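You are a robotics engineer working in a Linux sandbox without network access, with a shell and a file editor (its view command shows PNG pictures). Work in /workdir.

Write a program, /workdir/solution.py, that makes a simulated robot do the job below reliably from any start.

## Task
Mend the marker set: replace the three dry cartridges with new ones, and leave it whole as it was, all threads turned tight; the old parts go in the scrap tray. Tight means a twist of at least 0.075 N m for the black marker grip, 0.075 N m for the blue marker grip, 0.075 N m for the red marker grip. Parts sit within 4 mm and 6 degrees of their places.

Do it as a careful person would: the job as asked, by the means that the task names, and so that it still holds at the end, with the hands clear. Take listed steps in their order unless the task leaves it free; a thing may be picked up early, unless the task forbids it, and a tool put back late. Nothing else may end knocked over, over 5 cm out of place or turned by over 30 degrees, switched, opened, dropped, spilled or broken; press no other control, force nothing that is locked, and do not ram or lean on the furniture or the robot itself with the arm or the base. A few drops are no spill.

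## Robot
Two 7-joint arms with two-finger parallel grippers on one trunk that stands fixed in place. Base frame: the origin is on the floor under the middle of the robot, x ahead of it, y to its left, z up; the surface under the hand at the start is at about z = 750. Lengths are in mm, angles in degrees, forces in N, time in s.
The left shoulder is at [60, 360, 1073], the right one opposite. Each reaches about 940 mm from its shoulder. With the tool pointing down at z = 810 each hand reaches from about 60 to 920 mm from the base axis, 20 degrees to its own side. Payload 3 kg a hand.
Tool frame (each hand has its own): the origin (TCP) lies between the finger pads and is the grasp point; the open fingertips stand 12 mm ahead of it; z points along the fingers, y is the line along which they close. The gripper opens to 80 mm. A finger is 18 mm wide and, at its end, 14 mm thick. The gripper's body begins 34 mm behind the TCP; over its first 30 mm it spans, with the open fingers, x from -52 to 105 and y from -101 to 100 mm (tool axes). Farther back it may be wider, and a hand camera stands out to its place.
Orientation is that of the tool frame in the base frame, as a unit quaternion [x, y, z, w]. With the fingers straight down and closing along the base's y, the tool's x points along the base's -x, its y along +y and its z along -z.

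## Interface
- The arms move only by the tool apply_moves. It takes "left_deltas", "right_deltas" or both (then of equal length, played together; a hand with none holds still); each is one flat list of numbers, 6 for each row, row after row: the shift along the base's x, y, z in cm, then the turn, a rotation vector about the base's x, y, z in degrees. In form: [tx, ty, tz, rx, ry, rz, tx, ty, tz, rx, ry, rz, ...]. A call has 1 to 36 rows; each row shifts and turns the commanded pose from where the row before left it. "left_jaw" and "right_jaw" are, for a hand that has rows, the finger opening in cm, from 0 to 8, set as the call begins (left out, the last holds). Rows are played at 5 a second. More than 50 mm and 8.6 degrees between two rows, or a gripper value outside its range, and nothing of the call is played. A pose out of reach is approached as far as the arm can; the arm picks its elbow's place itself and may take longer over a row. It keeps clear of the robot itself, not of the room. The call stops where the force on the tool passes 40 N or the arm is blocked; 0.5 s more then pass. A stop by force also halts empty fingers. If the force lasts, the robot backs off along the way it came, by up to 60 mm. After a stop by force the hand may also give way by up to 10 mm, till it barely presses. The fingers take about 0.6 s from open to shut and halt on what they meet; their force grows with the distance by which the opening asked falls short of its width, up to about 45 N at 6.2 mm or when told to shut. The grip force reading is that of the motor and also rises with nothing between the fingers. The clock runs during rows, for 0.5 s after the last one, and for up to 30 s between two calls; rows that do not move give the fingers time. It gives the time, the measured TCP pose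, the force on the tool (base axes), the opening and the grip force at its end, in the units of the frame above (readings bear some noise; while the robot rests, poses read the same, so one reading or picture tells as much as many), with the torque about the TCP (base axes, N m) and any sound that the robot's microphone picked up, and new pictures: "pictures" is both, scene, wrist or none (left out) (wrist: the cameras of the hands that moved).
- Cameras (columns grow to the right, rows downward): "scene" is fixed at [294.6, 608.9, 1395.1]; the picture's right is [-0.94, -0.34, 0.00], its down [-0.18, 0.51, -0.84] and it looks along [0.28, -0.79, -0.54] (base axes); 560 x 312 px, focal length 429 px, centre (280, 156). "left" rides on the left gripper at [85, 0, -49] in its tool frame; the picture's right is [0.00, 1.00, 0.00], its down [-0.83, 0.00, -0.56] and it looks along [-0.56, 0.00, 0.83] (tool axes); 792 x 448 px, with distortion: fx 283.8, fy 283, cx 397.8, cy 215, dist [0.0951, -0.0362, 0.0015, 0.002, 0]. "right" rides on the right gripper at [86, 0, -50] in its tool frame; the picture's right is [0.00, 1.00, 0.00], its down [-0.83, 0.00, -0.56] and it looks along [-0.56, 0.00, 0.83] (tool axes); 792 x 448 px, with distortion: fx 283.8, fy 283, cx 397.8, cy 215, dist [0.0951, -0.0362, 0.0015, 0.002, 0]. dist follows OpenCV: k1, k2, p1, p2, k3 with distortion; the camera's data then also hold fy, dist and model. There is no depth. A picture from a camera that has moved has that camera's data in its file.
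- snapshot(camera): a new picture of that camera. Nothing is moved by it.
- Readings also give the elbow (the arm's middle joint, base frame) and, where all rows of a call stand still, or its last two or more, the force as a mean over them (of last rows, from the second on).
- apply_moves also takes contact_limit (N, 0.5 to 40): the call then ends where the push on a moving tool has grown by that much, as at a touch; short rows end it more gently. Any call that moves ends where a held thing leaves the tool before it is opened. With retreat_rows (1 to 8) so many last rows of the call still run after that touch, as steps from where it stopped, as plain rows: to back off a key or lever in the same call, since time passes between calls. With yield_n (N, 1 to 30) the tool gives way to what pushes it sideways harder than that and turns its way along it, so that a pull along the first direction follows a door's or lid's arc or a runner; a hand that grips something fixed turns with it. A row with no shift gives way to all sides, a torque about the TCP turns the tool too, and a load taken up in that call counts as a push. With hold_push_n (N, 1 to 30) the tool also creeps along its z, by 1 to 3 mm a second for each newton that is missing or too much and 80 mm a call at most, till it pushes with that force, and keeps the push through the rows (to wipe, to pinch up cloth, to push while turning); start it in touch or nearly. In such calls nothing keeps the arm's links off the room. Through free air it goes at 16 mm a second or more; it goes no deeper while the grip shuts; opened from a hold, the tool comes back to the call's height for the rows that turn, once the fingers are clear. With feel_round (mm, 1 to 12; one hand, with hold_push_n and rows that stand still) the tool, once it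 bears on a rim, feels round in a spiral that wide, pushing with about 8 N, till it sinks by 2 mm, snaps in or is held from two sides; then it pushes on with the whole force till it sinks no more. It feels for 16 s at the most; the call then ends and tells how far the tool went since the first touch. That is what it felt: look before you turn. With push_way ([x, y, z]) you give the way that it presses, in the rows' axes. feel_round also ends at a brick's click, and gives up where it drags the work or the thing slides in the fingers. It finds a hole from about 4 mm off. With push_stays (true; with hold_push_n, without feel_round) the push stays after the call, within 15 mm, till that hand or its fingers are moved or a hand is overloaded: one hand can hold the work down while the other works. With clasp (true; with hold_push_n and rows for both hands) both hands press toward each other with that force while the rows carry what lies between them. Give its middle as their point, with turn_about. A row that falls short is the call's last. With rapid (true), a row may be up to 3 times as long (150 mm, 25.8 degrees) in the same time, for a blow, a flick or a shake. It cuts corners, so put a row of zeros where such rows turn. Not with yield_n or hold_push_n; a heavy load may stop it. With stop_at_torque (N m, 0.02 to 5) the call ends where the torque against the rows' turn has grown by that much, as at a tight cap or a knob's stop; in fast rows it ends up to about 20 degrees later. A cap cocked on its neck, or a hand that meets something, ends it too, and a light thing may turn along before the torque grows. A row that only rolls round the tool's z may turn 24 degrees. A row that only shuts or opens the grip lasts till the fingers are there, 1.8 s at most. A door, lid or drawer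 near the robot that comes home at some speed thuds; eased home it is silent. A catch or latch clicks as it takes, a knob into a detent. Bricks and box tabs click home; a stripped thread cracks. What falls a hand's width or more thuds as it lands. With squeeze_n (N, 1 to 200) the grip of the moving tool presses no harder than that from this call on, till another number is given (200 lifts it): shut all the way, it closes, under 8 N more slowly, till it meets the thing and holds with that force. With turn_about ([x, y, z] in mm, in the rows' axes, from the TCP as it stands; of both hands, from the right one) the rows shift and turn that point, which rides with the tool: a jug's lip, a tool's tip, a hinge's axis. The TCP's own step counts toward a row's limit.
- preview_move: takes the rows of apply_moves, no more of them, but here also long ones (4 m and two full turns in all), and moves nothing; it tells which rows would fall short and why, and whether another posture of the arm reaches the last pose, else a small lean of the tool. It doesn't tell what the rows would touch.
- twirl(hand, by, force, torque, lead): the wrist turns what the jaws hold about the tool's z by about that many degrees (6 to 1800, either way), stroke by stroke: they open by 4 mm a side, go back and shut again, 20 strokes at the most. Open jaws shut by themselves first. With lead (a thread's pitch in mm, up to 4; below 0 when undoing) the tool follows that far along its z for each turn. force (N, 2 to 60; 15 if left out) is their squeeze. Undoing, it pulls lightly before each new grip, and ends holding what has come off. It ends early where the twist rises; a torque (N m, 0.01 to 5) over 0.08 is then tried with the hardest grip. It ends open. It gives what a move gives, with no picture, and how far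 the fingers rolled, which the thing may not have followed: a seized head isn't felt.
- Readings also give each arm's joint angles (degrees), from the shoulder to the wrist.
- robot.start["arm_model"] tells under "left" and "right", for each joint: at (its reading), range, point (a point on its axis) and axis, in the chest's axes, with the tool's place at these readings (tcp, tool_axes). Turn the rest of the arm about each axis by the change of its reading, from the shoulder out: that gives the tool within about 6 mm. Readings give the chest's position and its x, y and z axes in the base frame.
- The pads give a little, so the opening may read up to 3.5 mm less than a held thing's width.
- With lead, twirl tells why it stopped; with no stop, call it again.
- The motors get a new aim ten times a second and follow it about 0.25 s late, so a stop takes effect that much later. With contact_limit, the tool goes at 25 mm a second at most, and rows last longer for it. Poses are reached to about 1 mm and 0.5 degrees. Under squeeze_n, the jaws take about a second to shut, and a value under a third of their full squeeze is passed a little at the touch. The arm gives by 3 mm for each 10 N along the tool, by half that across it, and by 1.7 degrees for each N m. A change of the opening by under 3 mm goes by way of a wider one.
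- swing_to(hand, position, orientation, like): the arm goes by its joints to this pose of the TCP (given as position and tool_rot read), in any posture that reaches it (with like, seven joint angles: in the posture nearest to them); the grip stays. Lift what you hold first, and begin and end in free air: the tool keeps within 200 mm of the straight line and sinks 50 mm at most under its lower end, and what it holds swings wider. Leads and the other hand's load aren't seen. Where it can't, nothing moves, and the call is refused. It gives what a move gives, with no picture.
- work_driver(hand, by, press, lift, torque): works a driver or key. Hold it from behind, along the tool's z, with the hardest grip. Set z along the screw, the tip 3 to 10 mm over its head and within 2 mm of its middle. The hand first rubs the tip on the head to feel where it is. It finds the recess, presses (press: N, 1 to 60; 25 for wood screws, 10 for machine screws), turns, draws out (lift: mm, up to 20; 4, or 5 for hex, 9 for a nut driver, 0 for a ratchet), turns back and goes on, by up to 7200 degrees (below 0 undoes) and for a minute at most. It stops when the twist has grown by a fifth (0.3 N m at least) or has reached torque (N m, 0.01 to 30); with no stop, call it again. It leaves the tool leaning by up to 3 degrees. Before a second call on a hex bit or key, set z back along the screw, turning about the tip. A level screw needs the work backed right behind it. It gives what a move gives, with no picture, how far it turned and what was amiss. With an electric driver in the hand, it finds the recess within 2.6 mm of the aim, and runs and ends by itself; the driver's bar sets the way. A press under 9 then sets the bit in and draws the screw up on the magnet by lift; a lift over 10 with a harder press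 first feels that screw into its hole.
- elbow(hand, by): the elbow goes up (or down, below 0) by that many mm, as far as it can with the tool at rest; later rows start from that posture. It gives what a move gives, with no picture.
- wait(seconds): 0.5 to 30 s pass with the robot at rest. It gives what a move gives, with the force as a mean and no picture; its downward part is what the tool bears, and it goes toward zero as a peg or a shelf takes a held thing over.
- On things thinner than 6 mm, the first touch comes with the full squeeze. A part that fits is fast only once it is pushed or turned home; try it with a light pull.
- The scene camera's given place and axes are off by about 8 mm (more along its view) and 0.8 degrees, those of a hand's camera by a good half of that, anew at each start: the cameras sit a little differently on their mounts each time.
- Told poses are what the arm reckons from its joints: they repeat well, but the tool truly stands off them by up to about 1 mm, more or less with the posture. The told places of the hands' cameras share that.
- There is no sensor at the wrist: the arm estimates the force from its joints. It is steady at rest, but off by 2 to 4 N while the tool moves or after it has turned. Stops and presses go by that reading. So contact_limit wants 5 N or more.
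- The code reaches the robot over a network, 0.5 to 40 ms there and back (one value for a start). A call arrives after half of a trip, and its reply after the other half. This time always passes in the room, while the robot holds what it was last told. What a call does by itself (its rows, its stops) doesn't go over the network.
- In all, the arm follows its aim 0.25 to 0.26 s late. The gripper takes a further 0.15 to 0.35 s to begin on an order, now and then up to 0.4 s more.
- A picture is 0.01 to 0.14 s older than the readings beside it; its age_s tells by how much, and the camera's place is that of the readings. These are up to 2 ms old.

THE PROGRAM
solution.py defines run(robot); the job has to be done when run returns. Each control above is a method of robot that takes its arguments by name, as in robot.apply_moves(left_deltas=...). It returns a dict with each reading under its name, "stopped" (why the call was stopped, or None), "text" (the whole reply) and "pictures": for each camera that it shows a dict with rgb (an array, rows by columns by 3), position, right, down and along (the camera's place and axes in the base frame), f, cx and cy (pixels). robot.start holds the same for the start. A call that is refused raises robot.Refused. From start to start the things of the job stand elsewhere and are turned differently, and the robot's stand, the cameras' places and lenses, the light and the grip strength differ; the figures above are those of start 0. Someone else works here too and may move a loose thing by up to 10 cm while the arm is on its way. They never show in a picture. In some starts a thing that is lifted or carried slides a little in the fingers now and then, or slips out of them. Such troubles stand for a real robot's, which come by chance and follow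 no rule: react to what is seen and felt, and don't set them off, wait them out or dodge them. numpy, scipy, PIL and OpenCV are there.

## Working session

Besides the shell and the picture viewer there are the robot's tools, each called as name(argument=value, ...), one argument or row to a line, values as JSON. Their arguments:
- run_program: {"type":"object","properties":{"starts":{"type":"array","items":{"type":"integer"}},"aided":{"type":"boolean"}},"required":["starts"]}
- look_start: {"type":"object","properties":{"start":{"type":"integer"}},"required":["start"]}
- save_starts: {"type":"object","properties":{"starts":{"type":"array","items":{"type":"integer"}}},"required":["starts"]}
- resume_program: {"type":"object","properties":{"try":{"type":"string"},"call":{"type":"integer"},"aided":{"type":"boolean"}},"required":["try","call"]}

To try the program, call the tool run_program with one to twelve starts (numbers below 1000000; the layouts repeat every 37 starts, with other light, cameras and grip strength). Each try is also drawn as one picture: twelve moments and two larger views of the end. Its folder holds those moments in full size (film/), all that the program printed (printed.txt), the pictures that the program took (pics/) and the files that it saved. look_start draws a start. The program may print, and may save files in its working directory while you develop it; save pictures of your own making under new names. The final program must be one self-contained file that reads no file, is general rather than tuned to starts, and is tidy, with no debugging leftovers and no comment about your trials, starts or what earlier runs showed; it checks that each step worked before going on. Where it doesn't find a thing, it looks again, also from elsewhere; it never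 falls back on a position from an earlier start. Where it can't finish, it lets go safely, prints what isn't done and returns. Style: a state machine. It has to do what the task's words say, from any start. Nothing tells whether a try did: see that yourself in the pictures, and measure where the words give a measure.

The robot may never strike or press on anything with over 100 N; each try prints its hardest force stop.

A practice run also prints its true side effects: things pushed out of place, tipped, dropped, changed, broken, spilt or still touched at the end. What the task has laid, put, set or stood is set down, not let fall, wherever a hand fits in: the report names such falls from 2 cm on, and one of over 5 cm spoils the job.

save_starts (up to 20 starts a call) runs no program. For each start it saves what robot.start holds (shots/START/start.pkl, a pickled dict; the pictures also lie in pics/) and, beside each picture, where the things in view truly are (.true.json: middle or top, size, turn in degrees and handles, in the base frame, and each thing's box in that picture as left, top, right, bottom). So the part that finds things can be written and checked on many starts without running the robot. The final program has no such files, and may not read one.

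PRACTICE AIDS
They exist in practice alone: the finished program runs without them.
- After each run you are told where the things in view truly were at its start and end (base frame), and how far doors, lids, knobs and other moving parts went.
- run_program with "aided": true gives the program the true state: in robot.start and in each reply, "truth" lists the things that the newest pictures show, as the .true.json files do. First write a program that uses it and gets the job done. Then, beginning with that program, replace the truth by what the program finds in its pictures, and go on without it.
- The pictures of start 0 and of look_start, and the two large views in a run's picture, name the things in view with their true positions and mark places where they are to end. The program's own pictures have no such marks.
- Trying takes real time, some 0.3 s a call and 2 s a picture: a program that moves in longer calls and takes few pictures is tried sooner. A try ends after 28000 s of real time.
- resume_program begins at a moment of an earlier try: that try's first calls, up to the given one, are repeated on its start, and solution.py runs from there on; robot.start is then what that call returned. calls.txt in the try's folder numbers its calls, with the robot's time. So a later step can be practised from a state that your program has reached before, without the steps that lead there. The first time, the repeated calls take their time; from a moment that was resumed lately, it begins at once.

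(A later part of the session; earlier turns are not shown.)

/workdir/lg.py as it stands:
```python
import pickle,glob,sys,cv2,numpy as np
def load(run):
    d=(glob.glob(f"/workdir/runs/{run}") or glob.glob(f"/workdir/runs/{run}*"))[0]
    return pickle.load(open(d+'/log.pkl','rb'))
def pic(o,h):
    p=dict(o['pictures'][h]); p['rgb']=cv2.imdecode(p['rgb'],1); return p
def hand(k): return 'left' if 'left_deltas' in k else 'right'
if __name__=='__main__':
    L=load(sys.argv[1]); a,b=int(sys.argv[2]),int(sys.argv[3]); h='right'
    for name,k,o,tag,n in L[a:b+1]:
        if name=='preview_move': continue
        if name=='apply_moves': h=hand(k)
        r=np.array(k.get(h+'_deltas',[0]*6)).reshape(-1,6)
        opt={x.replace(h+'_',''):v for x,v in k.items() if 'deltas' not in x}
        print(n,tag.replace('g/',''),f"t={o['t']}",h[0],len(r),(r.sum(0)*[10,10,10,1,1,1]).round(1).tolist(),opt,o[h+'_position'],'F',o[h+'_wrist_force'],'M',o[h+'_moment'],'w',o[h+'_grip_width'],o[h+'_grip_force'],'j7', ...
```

run_program(
  starts=[27,28,29,30,31,32,33,34,35,36],
)

```text
start 27: the program ran to its end; ended at 695 s after 409 calls; force stops 0; side effects: none; picture: runs/024_start27/film.png
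truly, at the start (base frame, mm): black marker barrel middle [679.0, 153.0, 792.0], turned -90.0 degrees; ink cartridge middle [782.0, 110.0, 802.0], turned -79.0 degrees; blue marker barrel middle [679.0, 95.0, 792.0], turned -90.0 degrees; ink cartridge middle [765.0, 194.0, 802.0], turned -79.0 degrees; red marker barrel middle [679.0, 37.0, 792.0], turned -90.0 degrees; ink cartridge middle [774.0, 152.0, 802.0], turned -79.0 degrees; black marker grip middle [679.0, 153.0, 854.0], turned -90.0 degrees; black marker cap middle [679.0, 153.0, 876.0], turned -90.0 degrees; blue marker grip middle [679.0, 95.0, 854.0], turned -90.0 degrees; blue marker cap middle [679.0, 95.0, 876.0], turned -90.0 degrees; red marker grip middle [679.0, 37.0, 854.0], turned -90.0 degrees; red marker cap middle [679.0, 37.0, 876.0], turned -90.0 degrees; scrap tray top [794.0, -32.0, 754.0], turned -67.0 degrees; scrap tray middle [794.0, -32.0, 761.0], turned -67.0 degrees; refill holder middle [675.0, 95.0, 767.0], turned -90.0 degrees; cartridge holder middle [787.0, 155.0, 765.0], turned -79.0 degrees
truly, at the end (base frame, mm): black marker barrel middle [679.0, 153.0, 792.0], turned -89.0 degrees; blue marker barrel middle [679.0, 95.0, 792.0], turned -90.0 degrees; red marker barrel middle [679.0, 37.0, 792.0], turned -90.0 degrees; black marker grip middle [679.0, 153.0, 854.0], turned -67.0 degrees; black marker cap middle [679.0, 153.0, 876.0], turned -67.0 degrees; blue marker grip middle [679.0, 95.0, 854.0], turned -172.0 degrees; blue marker cap middle [679.0, 95.0, 876.0], turned -172.0 degrees; red marker grip middle [679.0, 37.0, 854.0], turned 44.0 degrees; red marker cap middle [679.0, 37.0, 876.0], turned 44.0 degrees; dry cartridge middle [787.0, -38.0, 760.0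], turned 22.0 degrees; dry cartridge middle [823.0, -12.0, 760.0], turned 32.0 degrees; dry cartridge middle [812.0, -29.0, 760.0], turned 24.0 degrees; scrap tray top [796.0, -33.0, 754.0], turned -67.0 degrees
red marker: mended
blue marker: mended
black marker: mended

start 28: the program ran to its end; ended at 733 s after 419 calls; force stops 0; side effects: none; picture: runs/024_start28/film.png
truly, at the start (base frame, mm): black marker barrel middle [679.0, 103.0, 792.0], turned -90.0 degrees; ink cartridge middle [742.0, 116.0, 802.0], turned -88.0 degrees; blue marker barrel middle [679.0, 45.0, 792.0], turned -90.0 degrees; ink cartridge middle [739.0, 202.0, 802.0], turned -88.0 degrees; red marker barrel middle [679.0, -13.0, 792.0], turned -90.0 degrees; ink cartridge middle [741.0, 159.0, 802.0], turned -88.0 degrees; black marker grip middle [679.0, 103.0, 854.0], turned -90.0 degrees; black marker cap middle [679.0, 103.0, 876.0], turned -90.0 degrees; blue marker grip middle [679.0, 45.0, 854.0], turned -90.0 degrees; blue marker cap middle [679.0, 45.0, 876.0], turned -90.0 degrees; red marker grip middle [679.0, -13.0, 854.0], turned -90.0 degrees; red marker cap middle [679.0, -13.0, 876.0], turned -90.0 degrees; scrap tray top [751.0, -133.0, 754.0], turned -85.0 degrees; scrap tray middle [751.0, -133.0, 761.0], turned -85.0 degrees; refill holder middle [675.0, 45.0, 767.0], turned -90.0 degrees
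truly, at the end (base frame, mm): black marker barrel middle [679.0, 103.0, 792.0], turned -91.0 degrees; blue marker barrel middle [679.0, 45.0, 792.0], turned -89.0 degrees; red marker barrel middle [679.0, -13.0, 792.0], turned -89.0 degrees; ink cartridge middle [679.0, -13.0, 806.0], turned -99.0 degrees; black marker grip middle [679.0, 103.0, 854.0], turned -70.0 degrees; black marker cap middle [679.0, 103.0, 876.0], turned -70.0 degrees; blue marker grip middle [679.0, 45.0, 854.0], turned -80.0 degrees; blue marker cap middle [679.0, 45.0, 876.0], turned -80.0 degrees; red marker grip middle [679.0, -13.0, 854.0], turned 74.0 degrees; red marker cap middle [679.0, -13.0, 876.0], turned 74.0 degrees; dry cartridge middle [735.0, -132.0, 760.0], turned -175.0 degrees; dry cartridge middle [762.0, -133.0, 760.0], turned -10.0 degrees; dry cartridge middle [775.0, -132.0, 760.0], turned 171.0 degrees; scrap tray top [751.0, -132.0, 754.0], turned -85.0 degrees; cartridge holder middle [755.0, 159.0, 765.0], turned -88.0 degrees
red marker: mended
blue marker: mended
black marker: mended

start 29: the program ran to its end; ended at 711 s after 419 calls; force stops 0; side effects: none; picture: runs/024_start29/film.png
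truly, at the start (base frame, mm): black marker barrel middle [679.0, 153.0, 792.0], turned -90.0 degrees; ink cartridge middle [780.0, 149.0, 802.0], turned -75.0 degrees; blue marker barrel middle [679.0, 95.0, 792.0], turned -90.0 degrees; ink cartridge middle [757.0, 232.0, 802.0], turned -75.0 degrees; red marker barrel middle [679.0, 37.0, 792.0], turned -90.0 degrees; ink cartridge middle [768.0, 190.0, 802.0], turned -75.0 degrees; black marker grip middle [679.0, 153.0, 854.0], turned -90.0 degrees; black marker cap middle [679.0, 153.0, 876.0], turned -90.0 degrees; blue marker grip middle [679.0, 95.0, 854.0], turned -90.0 degrees; blue marker cap middle [679.0, 95.0, 876.0], turned -90.0 degrees; red marker grip middle [679.0, 37.0, 854.0], turned -90.0 degrees; red marker cap middle [679.0, 37.0, 876.0], turned -90.0 degrees; scrap tray top [747.0, -78.0, 754.0], turned -91.0 degrees; scrap tray middle [747.0, -78.0, 761.0], turned -91.0 degrees; refill holder middle [675.0, 95.0, 767.0], turned -90.0 degrees; cartridge holder middle [782.0, 194.0, 765.0], turned -75.0 degrees
truly, at the end (base frame, mm): black marker barrel middle [679.0, 153.0, 792.0], turned -89.0 degrees; blue marker barrel middle [679.0, 95.0, 792.0], turned -91.0 degrees; red marker barrel middle [679.0, 37.0, 792.0], turned -89.0 degrees; black marker grip middle [679.0, 153.0, 854.0], turned -70.0 degrees; black marker cap middle [679.0, 153.0, 876.0], turned -70.0 degrees; blue marker grip middle [679.0, 95.0, 854.0], turned -173.0 degrees; blue marker cap middle [679.0, 95.0, 876.0], turned -173.0 degrees; red marker grip middle [679.0, 37.0, 854.0], turned -41.0 degrees; red marker cap middle [679.0, 37.0, 876.0], turned -41.0 degrees; dry cartridge middle [739.0, -76.0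, 760.0], turned 177.0 degrees; dry cartridge middle [766.0, -82.0, 760.0], turned 162.0 degrees; dry cartridge middle [723.0, -74.0, 760.0], turned -180.0 degrees; scrap tray top [747.0, -78.0, 754.0], turned -91.0 degrees; cartridge holder middle [782.0, 194.0, 765.0], turned -75.0 degrees
red marker: mended
blue marker: mended
black marker: mended

start 30: the program ran to its end; ended at 738 s after 435 calls; force stops 0; side effects: none; picture: runs/024_start30/film.png
truly, at the start (base frame, mm): black marker barrel middle [579.0, 103.0, 792.0], turned -90.0 degrees; ink cartridge middle [653.0, 119.0, 802.0], turned -117.0 degrees; blue marker barrel middle [579.0, 45.0, 792.0], turned -90.0 degrees; ink cartridge middle [692.0, 196.0, 802.0], turned -117.0 degrees; red marker barrel middle [579.0, -13.0, 792.0], turned -90.0 degrees; ink cartridge middle [673.0, 157.0, 802.0], turned -117.0 degrees; black marker grip middle [579.0, 103.0, 854.0], turned -90.0 degrees; black marker cap middle [579.0, 103.0, 876.0], turned -90.0 degrees; blue marker grip middle [579.0, 45.0, 854.0], turned -90.0 degrees; blue marker cap middle [579.0, 45.0, 876.0], turned -90.0 degrees; red marker grip middle [579.0, -13.0, 854.0], turned -90.0 degrees; red marker cap middle [579.0, -13.0, 876.0], turned -90.0 degrees; scrap tray top [690.0, -51.0, 754.0], turned 77.0 degrees; scrap tray middle [690.0, -51.0, 761.0], turned 77.0 degrees; refill holder middle [575.0, 45.0, 767.0], turned -90.0 degrees; cartridge holder middle [685.0, 151.0, 765.0], turned -117.0 degrees
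truly, at the end (base frame, mm): black marker barrel middle [579.0, 103.0, 792.0], turned -89.0 degrees; blue marker barrel middle [579.0, 45.0, 792.0], turned -89.0 degrees; red marker barrel middle [579.0, -13.0, 792.0], turned -88.0 degrees; ink cartridge middle [579.0, -14.0, 806.0], turned -135.0 degrees; black marker grip middle [579.0, 103.0, 854.0], turned -107.0 degrees; black marker cap middle [579.0, 103.0, 876.0], turned -107.0 degrees; blue marker grip middle [579.0, 45.0, 854.0], turned -75.0 degrees; blue marker cap middle [579.0, 45.0, 876.0], turned -75.0 degrees; red marker grip middle [579.0, -13.0, 854.0], turned -99.0 degrees; red marker cap middle [579.0, -13.0, 876.0], turned -99.0 degrees; dry cartridge middle [699.0, -55.0, 760.0], turned -13.0 degrees; dry cartridge middle [668.0, -41.0, 760.0], turned -28.0 degrees; dry cartridge middle [721.0, -53.0, 760.0], turned 169.0 degrees; scrap tray top [690.0, -52.0, 754.0], turned 77.0 degrees; cartridge holder middle [685.0, 151.0, 765.0], turned -117.0 degrees
truly, parts that move: pen tin lid turns from 0 (shut) to 172 (open) degrees: -0 at the start, -0 to -0 on the way, -0 at the end
red marker: mended
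blue marker: mended
black marker: mended

start 31: the program ran to its end; ended at 733 s after 433 calls; force stops 0; side effects: none; picture: runs/024_start31/film.png
truly, at the start (base frame, mm): black marker barrel middle [679.0, 103.0, 792.0], turned -90.0 degrees; ink cartridge middle [811.0, 70.0, 802.0], turned -81.0 degrees; blue marker barrel middle [679.0, 45.0, 792.0], turned -90.0 degrees; ink cartridge middle [797.0, 155.0, 802.0], turned -81.0 degrees; red marker barrel middle [679.0, -13.0, 792.0], turned -90.0 degrees; ink cartridge middle [804.0, 112.0, 802.0], turned -81.0 degrees; black marker grip middle [679.0, 103.0, 854.0], turned -90.0 degrees; black marker cap middle [679.0, 103.0, 876.0], turned -90.0 degrees; blue marker grip middle [679.0, 45.0, 854.0], turned -90.0 degrees; blue marker cap middle [679.0, 45.0, 876.0], turned -90.0 degrees; red marker grip middle [679.0, -13.0, 854.0], turned -90.0 degrees; red marker cap middle [679.0, -13.0, 876.0], turned -90.0 degrees; scrap tray top [678.0, -160.0, 754.0], turned -81.0 degrees; scrap tray middle [678.0, -160.0, 761.0], turned -81.0 degrees; refill holder middle [675.0, 45.0, 767.0], turned -90.0 degrees
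truly, at the end (base frame, mm): black marker barrel middle [679.0, 103.0, 792.0], turned -90.0 degrees; blue marker barrel middle [679.0, 45.0, 792.0], turned -86.0 degrees; red marker barrel middle [679.0, -13.0, 792.0], turned -89.0 degrees; ink cartridge middle [679.0, -14.0, 806.0], turned -91.0 degrees; black marker grip middle [679.0, 103.0, 854.0], turned -66.0 degrees; black marker cap middle [679.0, 103.0, 876.0], turned -66.0 degrees; blue marker grip middle [679.0, 45.0, 854.0], turned -85.0 degrees; blue marker cap middle [679.0, 45.0, 876.0], turned -85.0 degrees; red marker grip middle [679.0, -13.0, 854.0], turned -119.0 degrees; red marker cap middle [679.0, -13.0, 876.0], turned -119.0 degrees; dry cartridge middle [683.0, -158.0, 760.0], turned -167.0 degrees; dry cartridge middle [648.0, -171.0, 760.0], turned -159.0 degrees; dry cartridge middle [701.0, -153.0, 760.0], turned -171.0 degrees; scrap tray top [678.0, -160.0, 754.0], turned -81.0 degrees; scrap tray middle [678.0, -160.0, 761.0], turned -81.0 degrees
red marker: mended
blue marker: mended
black marker: mended

start 32: the program ran to its end; ended at 737 s after 419 calls; force stops 0; side effects: none; picture: runs/024_start32/film.png
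truly, at the start (base frame, mm): black marker barrel middle [679.0, 103.0, 792.0], turned -90.0 degrees; ink cartridge middle [803.0, 62.0, 802.0], turned -74.0 degrees; blue marker barrel middle [679.0, 45.0, 792.0], turned -90.0 degrees; ink cartridge middle [779.0, 144.0, 802.0], turned -74.0 degrees; red marker barrel middle [679.0, -13.0, 792.0], turned -90.0 degrees; ink cartridge middle [791.0, 103.0, 802.0], turned -74.0 degrees; black marker grip middle [679.0, 103.0, 854.0], turned -90.0 degrees; black marker cap middle [679.0, 103.0, 876.0], turned -90.0 degrees; blue marker grip middle [679.0, 45.0, 854.0], turned -90.0 degrees; blue marker cap middle [679.0, 45.0, 876.0], turned -90.0 degrees; red marker grip middle [679.0, -13.0, 854.0], turned -90.0 degrees; red marker cap middle [679.0, -13.0, 876.0], turned -90.0 degrees; scrap tray top [766.0, -135.0, 754.0], turned -78.0 degrees; scrap tray middle [766.0, -135.0, 761.0], turned -78.0 degrees; refill holder middle [675.0, 45.0, 767.0], turned -90.0 degrees
truly, at the end (base frame, mm): black marker barrel middle [679.0, 103.0, 792.0], turned -89.0 degrees; blue marker barrel middle [679.0, 45.0, 792.0], turned -89.0 degrees; red marker barrel middle [679.0, -13.0, 792.0], turned -90.0 degrees; ink cartridge middle [679.0, -12.0, 806.0], turned -85.0 degrees; black marker grip middle [679.0, 103.0, 854.0], turned -64.0 degrees; black marker cap middle [679.0, 103.0, 876.0], turned -64.0 degrees; blue marker grip middle [679.0, 45.0, 854.0], turned -89.0 degrees; blue marker cap middle [679.0, 45.0, 876.0], turned -89.0 degrees; red marker grip middle [679.0, -13.0, 854.0], turned -99.0 degrees; red marker cap middle [679.0, -13.0, 876.0], turned -99.0 degrees; dry cartridge middle [757.0, -136.0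, 760.0], turned -169.0 degrees; dry cartridge middle [799.0, -134.0, 760.0], turned -179.0 degrees; dry cartridge middle [733.0, -139.0, 760.0], turned -168.0 degrees; scrap tray top [766.0, -135.0, 754.0], turned -78.0 degrees
red marker: mended
blue marker: mended
black marker: mended

start 33: the program ran to its end; ended at 712 s after 416 calls; force stops 0; side effects: none; picture: runs/024_start33/film.png
truly, at the start (base frame, mm): black marker barrel middle [679.0, 153.0, 792.0], turned -90.0 degrees; ink cartridge middle [743.0, 116.0, 802.0], turned -91.0 degrees; blue marker barrel middle [679.0, 95.0, 792.0], turned -90.0 degrees; ink cartridge middle [744.0, 202.0, 802.0], turned -91.0 degrees; red marker barrel middle [679.0, 37.0, 792.0], turned -90.0 degrees; ink cartridge middle [743.0, 159.0, 802.0], turned -91.0 degrees; black marker grip middle [679.0, 153.0, 854.0], turned -90.0 degrees; black marker cap middle [679.0, 153.0, 876.0], turned -90.0 degrees; blue marker grip middle [679.0, 95.0, 854.0], turned -90.0 degrees; blue marker cap middle [679.0, 95.0, 876.0], turned -90.0 degrees; red marker grip middle [679.0, 37.0, 854.0], turned -90.0 degrees; red marker cap middle [679.0, 37.0, 876.0], turned -90.0 degrees; scrap tray top [694.0, -87.0, 754.0], turned -56.0 degrees; scrap tray middle [694.0, -87.0, 761.0], turned -56.0 degrees; refill holder middle [675.0, 95.0, 767.0], turned -90.0 degrees; cartridge holder middle [757.0, 159.0, 765.0], turned -91.0 degrees
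truly, at the end (base frame, mm): black marker barrel middle [679.0, 153.0, 792.0], turned -88.0 degrees; blue marker barrel middle [679.0, 95.0, 792.0], turned -90.0 degrees; red marker barrel middle [679.0, 37.0, 792.0], turned -88.0 degrees; black marker grip middle [679.0, 153.0, 854.0], turned -67.0 degrees; black marker cap middle [679.0, 153.0, 876.0], turned -67.0 degrees; blue marker grip middle [679.0, 95.0, 854.0], turned -174.0 degrees; blue marker cap middle [679.0, 95.0, 876.0], turned -174.0 degrees; red marker grip middle [679.0, 37.0, 854.0], turned 43.0 degrees; red marker cap middle [679.0, 37.0, 876.0], turned 43.0 degrees; dry cartridge middle [687.0, -94.0, 760.0], turned 35.0 degrees; dry cartridge middle [701.0, -79.0, 760.0], turned -146.0 degrees; dry cartridge middle [721.0, -74.0, 760.0], turned 34.0 degrees; scrap tray top [694.0, -87.0, 754.0], turned -56.0 degrees
red marker: mended
blue marker: mended
black marker: mended

start 34: the program ran to its end; ended at 754 s after 438 calls; force stops 0; side effects: none; picture: runs/024_start34/film.png
truly, at the start (base frame, mm): black marker barrel middle [629.0, 3.0, 792.0], turned -90.0 degrees; ink cartridge middle [707.0, -40.0, 802.0], turned -95.0 degrees; blue marker barrel middle [629.0, -55.0, 792.0], turned -90.0 degrees; ink cartridge middle [715.0, 46.0, 802.0], turned -95.0 degrees; red marker barrel middle [629.0, -113.0, 792.0], turned -90.0 degrees; ink cartridge middle [711.0, 3.0, 802.0], turned -95.0 degrees; black marker grip middle [629.0, 3.0, 854.0], turned -90.0 degrees; black marker cap middle [629.0, 3.0, 876.0], turned -90.0 degrees; blue marker grip middle [629.0, -55.0, 854.0], turned -90.0 degrees; blue marker cap middle [629.0, -55.0, 876.0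], turned -90.0 degrees; red marker grip middle [629.0, -113.0, 854.0], turned -90.0 degrees; red marker cap middle [629.0, -113.0, 876.0], turned -90.0 degrees; scrap tray top [743.0, -164.0, 754.0], turned -104.0 degrees; cartridge holder middle [725.0, 2.0, 765.0], turned -95.0 degrees; refill holder middle [625.0, -55.0, 767.0], turned -90.0 degrees; scrap tray middle [743.0, -164.0, 761.0], turned -104.0 degrees
truly, at the end (base frame, mm): black marker barrel middle [629.0, 3.0, 792.0], turned -90.0 degrees; blue marker barrel middle [629.0, -55.0, 792.0], turned -90.0 degrees; red marker barrel middle [629.0, -113.0, 792.0], turned -90.0 degrees; ink cartridge middle [629.0, -113.0, 806.0], turned -107.0 degrees; black marker grip middle [629.0, 3.0, 854.0], turned -110.0 degrees; black marker cap middle [629.0, 3.0, 876.0], turned -110.0 degrees; blue marker grip middle [629.0, -55.0, 854.0], turned 84.0 degrees; blue marker cap middle [629.0, -55.0, 876.0], turned 84.0 degrees; red marker grip middle [629.0, -113.0, 854.0], turned 86.0 degrees; red marker cap middle [629.0, -113.0, 876.0], turned 86.0 degrees; dry cartridge middle [753.0, -166.0, 760.0], turned 166.0 degrees; dry cartridge middle [735.0, -159.0, 760.0], turned 166.0 degrees; dry cartridge middle [718.0, -154.0, 760.0], turned 166.0 degrees; scrap tray top [743.0, -163.0, 754.0], turned -104.0 degrees; scrap tray middle [743.0, -163.0, 761.0], turned -104.0 degrees
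truly, parts that move: pen tin lid turns from 0 (shut) to 172 (open) degrees: -0 at the start, -0 to -0 on the way, -0 at the end
red marker: mended
blue marker: mended
black marker: mended

start 35: the program ran to its end; ended at 718 s after 414 calls; force stops 0; side effects: none; picture: runs/024_start35/film.png
truly, at the start (base frame, mm): black marker barrel middle [679.0, -47.0, 792.0], turned -90.0 degrees; ink cartridge middle [780.0, -56.0, 802.0], turned -70.0 degrees; blue marker barrel middle [679.0, -105.0, 792.0], turned -90.0 degrees; ink cartridge middle [751.0, 25.0, 802.0], turned -70.0 degrees; red marker barrel middle [679.0, -163.0, 792.0], turned -90.0 degrees; ink cartridge middle [766.0, -16.0, 802.0], turned -70.0 degrees; black marker grip middle [679.0, -47.0, 854.0], turned -90.0 degrees; black marker cap middle [679.0, -47.0, 876.0], turned -90.0 degrees; blue marker grip middle [679.0, -105.0, 854.0], turned -90.0 degrees; blue marker cap middle [679.0, -105.0, 876.0], turned -90.0 degrees; red marker grip middle [679.0, -163.0, 854.0], turned -90.0 degrees; red marker cap middle [679.0, -163.0, 876.0], turned -90.0 degrees; scrap tray top [817.0, -214.0, 754.0], turned -90.0 degrees; refill holder middle [675.0, -105.0, 767.0], turned -90.0 degrees; scrap tray middle [817.0, -214.0, 761.0], turned -90.0 degrees; cartridge holder middle [779.0, -11.0, 765.0], turned -70.0 degrees
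truly, at the end (base frame, mm): black marker barrel middle [680.0, -47.0, 792.0], turned -89.0 degrees; ink cartridge middle [680.0, -47.0, 806.0], turned -100.0 degrees; blue marker barrel middle [679.0, -105.0, 792.0], turned -92.0 degrees; ink cartridge middle [679.0, -105.0, 806.0], turned -86.0 degrees; red marker barrel middle [678.0, -163.0, 792.0], turned -91.0 degrees; ink cartridge middle [677.0, -163.0, 806.0], turned -115.0 degrees; black marker grip middle [680.0, -47.0, 854.0], turned 3.0 degrees; black marker cap middle [680.0, -47.0, 876.0], turned 3.0 degrees; blue marker grip middle [679.0, -105.0, 854.0], turned 165.0 degrees; blue marker cap middle [679.0, -105.0, 876.0], turned 165.0 degrees; red marker grip middle [678.0, -163.0, 854.0], turned 172.0 degrees; red marker cap middle [678.0, -163.0, 876.0], turned 172.0 degrees; dry cartridge middle [807.0, -213.0, 760.0], turned -178.0 degrees; dry cartridge middle [841.0, -220.0, 760.0], turned 165.0 degrees; dry cartridge middle [793.0, -212.0, 760.0], turned -179.0 degrees; scrap tray top [817.0, -214.0, 754.0], turned -90.0 degrees
red marker: mended
blue marker: mended
black marker: mended

start 36: the program ran to its end; ended at 722 s after 421 calls; force stops 0; side effects: none; picture: runs/024_start36/film.png
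truly, at the start (base frame, mm): black marker barrel middle [679.0, -47.0, 792.0], turned -90.0 degrees; ink cartridge middle [766.0, -89.0, 802.0], turned -114.0 degrees; blue marker barrel middle [679.0, -105.0, 792.0], turned -90.0 degrees; ink cartridge middle [801.0, -10.0, 802.0], turned -114.0 degrees; red marker barrel middle [679.0, -163.0, 792.0], turned -90.0 degrees; ink cartridge middle [784.0, -50.0, 802.0], turned -114.0 degrees; black marker grip middle [679.0, -47.0, 854.0], turned -90.0 degrees; black marker cap middle [679.0, -47.0, 876.0], turned -90.0 degrees; blue marker grip middle [679.0, -105.0, 854.0], turned -90.0 degrees; blue marker cap middle [679.0, -105.0, 876.0], turned -90.0 degrees; red marker grip middle [679.0, -163.0, 854.0], turned -90.0 degrees; red marker cap middle [679.0, -163.0, 876.0], turned -90.0 degrees; scrap tray top [789.0, -251.0, 754.0], turned -91.0 degrees; refill holder middle [675.0, -105.0, 767.0], turned -90.0 degrees; cartridge holder middle [796.0, -55.0, 765.0], turned -114.0 degrees
truly, at the end (base frame, mm): black marker barrel middle [679.0, -47.0, 792.0], turned -93.0 degrees; ink cartridge middle [679.0, -47.0, 806.0], turned -108.0 degrees; blue marker barrel middle [676.0, -105.0, 792.0], turned -93.0 degrees; ink cartridge middle [676.0, -105.0, 806.0], turned 12.0 degrees; red marker barrel middle [673.0, -163.0, 792.0], turned -93.0 degrees; ink cartridge middle [672.0, -163.0, 806.0], turned -148.0 degrees; black marker grip middle [679.0, -47.0, 854.0], turned -148.0 degrees; black marker cap middle [679.0, -47.0, 876.0], turned -148.0 degrees; blue marker grip middle [676.0, -105.0, 854.0], turned -179.0 degrees; blue marker cap middle [676.0, -105.0, 876.0], turned -179.0 degrees; red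 marker grip middle [673.0, -163.0, 854.0], turned 164.0 degrees; red marker cap middle [673.0, -163.0, 876.0], turned 164.0 degrees; dry cartridge middle [779.0, -250.0, 760.0], turned 180.0 degrees; dry cartridge middle [796.0, -249.0, 760.0], turned 180.0 degrees; dry cartridge middle [813.0, -248.0, 760.0], turned -179.0 degrees; scrap tray top [789.0, -250.0, 754.0], turned -91.0 degrees
red marker: mended
blue marker: mended
black marker: mended
```

View /workdir/runs/024_start36/film.png

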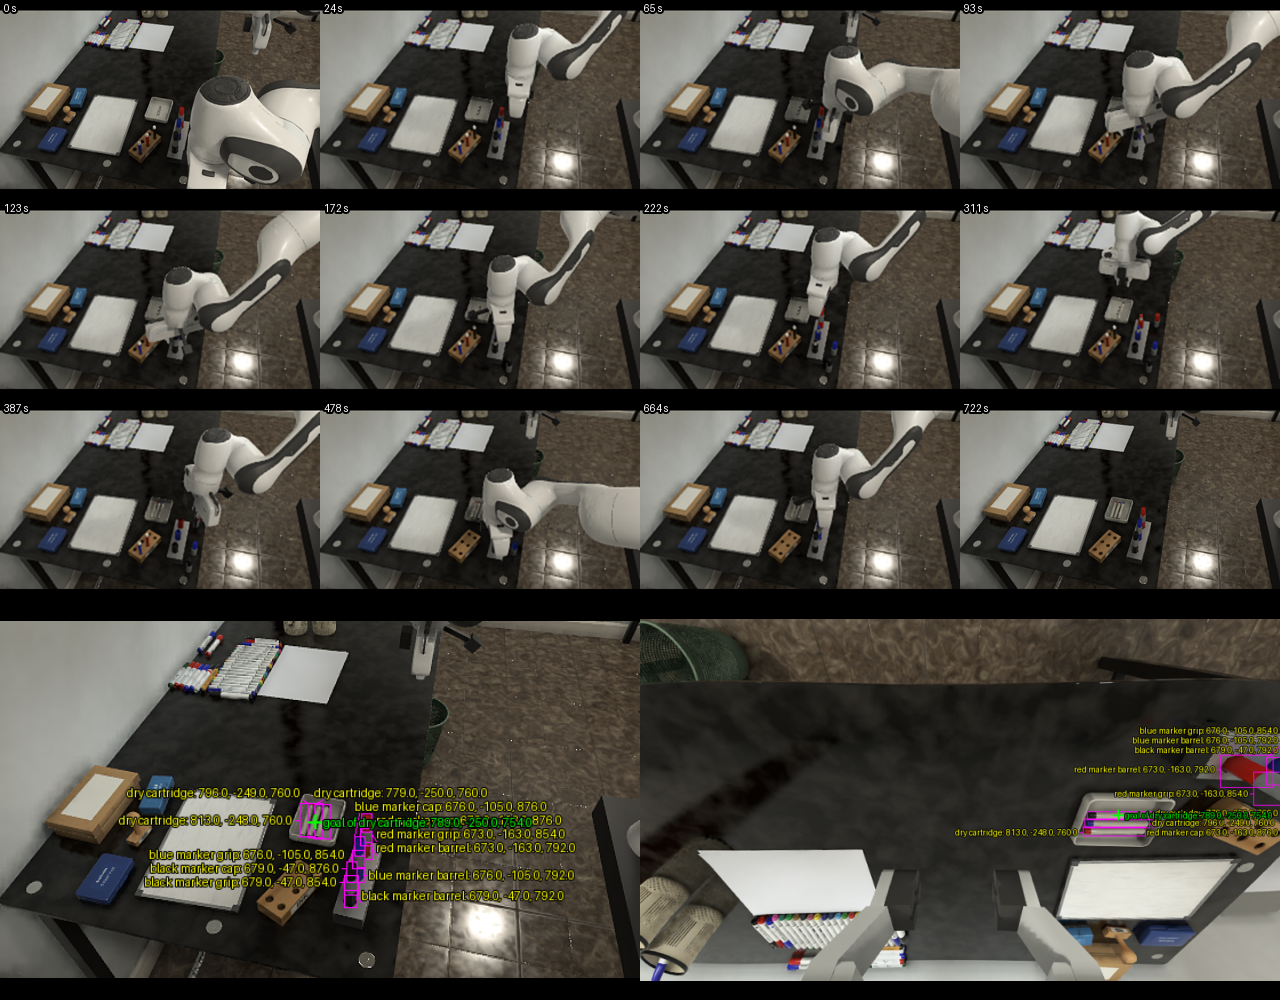

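```bash
cd /workdir; grep -n twirl runs/024_start36/calls.txt; cat src/exp_torque.py; ls runs | head -60 | tr '\n' ' '
```

```text
317:317 539.2 s twirl
361:361 621.8 s twirl
405:405 701.5 s twirl


def survey(self):
    first = [View(self.robot.start["pictures"][arm.name], arm) for arm in self.arms]
    self.eyes.search_holder(first)
    self.marker = m = self.bench.markers[1]
    self.take(m.grip, lambda: self.screw_pose(0), 3.0)
    arm, self.hold = self.arm, None
    mid = arm.aim
    def Y(d): return mid._replace(yaw=mid.yaw + d)
    def rel():
        arm.send([arm.aim], pictures="wrist")
        T = {t["name"]: t for t in arm.reply["truth"]}
        h = T.get("refill holder", {})
        return wrap(T["blue marker grip"]["yaw"] - T["blue marker barrel"]["yaw"]), T["blue marker barrel"]["yaw"], h.get("centre"), h.get("yaw")
    def breakaway():
        r0 = rel()[0]
        for sq in (3, 5, 7, 9, 12, 15, 19, 25, 40):
            arm.open(33); arm.move(Y(0)); arm.shut(sq); arm.move(Y(30), roll=8)
            r = rel()
            if abs(wrap(r[0] - r0)) > 4:
                print("  BREAKAWAY at", sq, arm.reply[arm.name + "_grip_force"], r); return
        print("  NO BREAKAWAY")
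    def test(tag, sq, tq):
        arm.open(33); arm.move(Y(22)); arm.move(Y(18)); arm.shut(sq)
        ok = arm.move(Y(-18), roll=3.0, stop_at_torque=tq)
        a0 = arm.reply[arm.name + "_moment"][2]; g = arm.reply[arm.name + "_grip_force"]
        y = arm.pose.yaw - mid.yaw
        a = arm.twist(); arm.open(33); b = arm.twist()
        print(f"  {tag} sq {sq}/{g} tq {tq} stopped {not ok} after {18 - y:.0f} deg  rest diff {a0 - b:.2f} {a - b:.2f}")
    breakaway()
    arm.open(33); arm.move(Y(-100)); arm.shut(20); arm.move(Y(110))
    for tq in (0.1, 0.1, 0.15, 0.15): test("free", 22, tq)
    arm.open(33); arm.move(Y(130)); arm.shut(17); arm.move(Y(-130)); print("  tightened", rel())
    breakaway()
    arm.open(33); arm.move(Y(100)); arm.shut(17); arm.move(Y(0)); print("  tightened", rel())
    for tq in (0.1, 0.15, 0.15, 0.2): test("tight", 24, tq)
    print("  after tests", rel())
    arm.move(Y(0))
    t = arm.reply["t"]
    o = self.robot.twirl(hand=arm.name, by=90, force=15, torque=0.13, lead=2)
    arm.read(o); arm.aim = arm.pose
    print("  twirl", o["t"] - t, o["stopped"], o.get("fingers rolled"), o.get("strokes"), rel())
    breakaway()
    arm.open(33); arm.move(raised(mid, 70))
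    return State.END
Job.survey = survey
003_start0 004_start0 005_start0 006_start0 007_start0 008_start0 009_start0 010_start0 011_start0 012_start1 012_start19 012_start2 012_start6 013_start0 013_start12 013_start19 013_start3 013_start6 013_start7 014_start1 014_start10 014_start11 014_start12 014_start13 014_start2 014_start3 014_start4 014_start5 014_start7 014_start8 014_start9 015_start0 015_start1 015_start2 015_start3 016_start14 016_start15 016_start16 016_start17 016_start18 016_start19 016_start20 016_start21 016_start22 016_start23 016_start24 016_start25 017_start37 017_start38 017_start39 017_start40 017_start41 017_start42 018_start43 018_start44 018_start45 018_start46 018_start47 018_start48 019_start63 
```

```bash
cd /workdir && for r in 006 007 008 009 010 011; do echo == $r; grep -E "BREAK|free|tight|twirl|after" runs/${r}_start0/printed.txt | cut -c1-220 | head -24; done; python3 - <<'EOF'
from lg import *
L=load('023_start100')
for name,k,o,tag,n in L:
    if name=='twirl': print(n,o['text'].split('\n')[:0],{x:o[x] for x in o if x not in ('text','truth','pictures') and not x.startswith(('left','right','chest'))})
EOF
```

```text
== 006
== 007
== 008
== 009
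3 twirl t=227.1 STOP[the twist at the wrist rose to the torque asked for] r [578.6, -63.5, 862.3] e[25.3, 0.6, -0.1] F[-1.9, 0.2, 2.9] M[0.17, -0.13, 0.13] w 34.3/0.2 j7 6.1
== 010
== 011
  #261 t=435.3 red:g/tighten/take/feel stopped in row 6 (right hand): TOUCH  p=[579.4, -63.3, 874.0] w=33.3
379 [] {'stopped': 'the twist at the wrist rose to the torque asked for', 't': 614.9, 'fingers rolled': 2.0, 'strokes': 2, 'real': 20.315377950668335}
426 [] {'stopped': 'the twist at the wrist rose to the torque asked for', 't': 700.1, 'fingers rolled': 2.0, 'strokes': 2, 'real': 20.65373468399048}
486 [] {'stopped': 'the twist at the wrist rose to the torque asked for', 't': 799.1, 'fingers rolled': 2.0, 'strokes': 2, 'real': 23.848986387252808}
```

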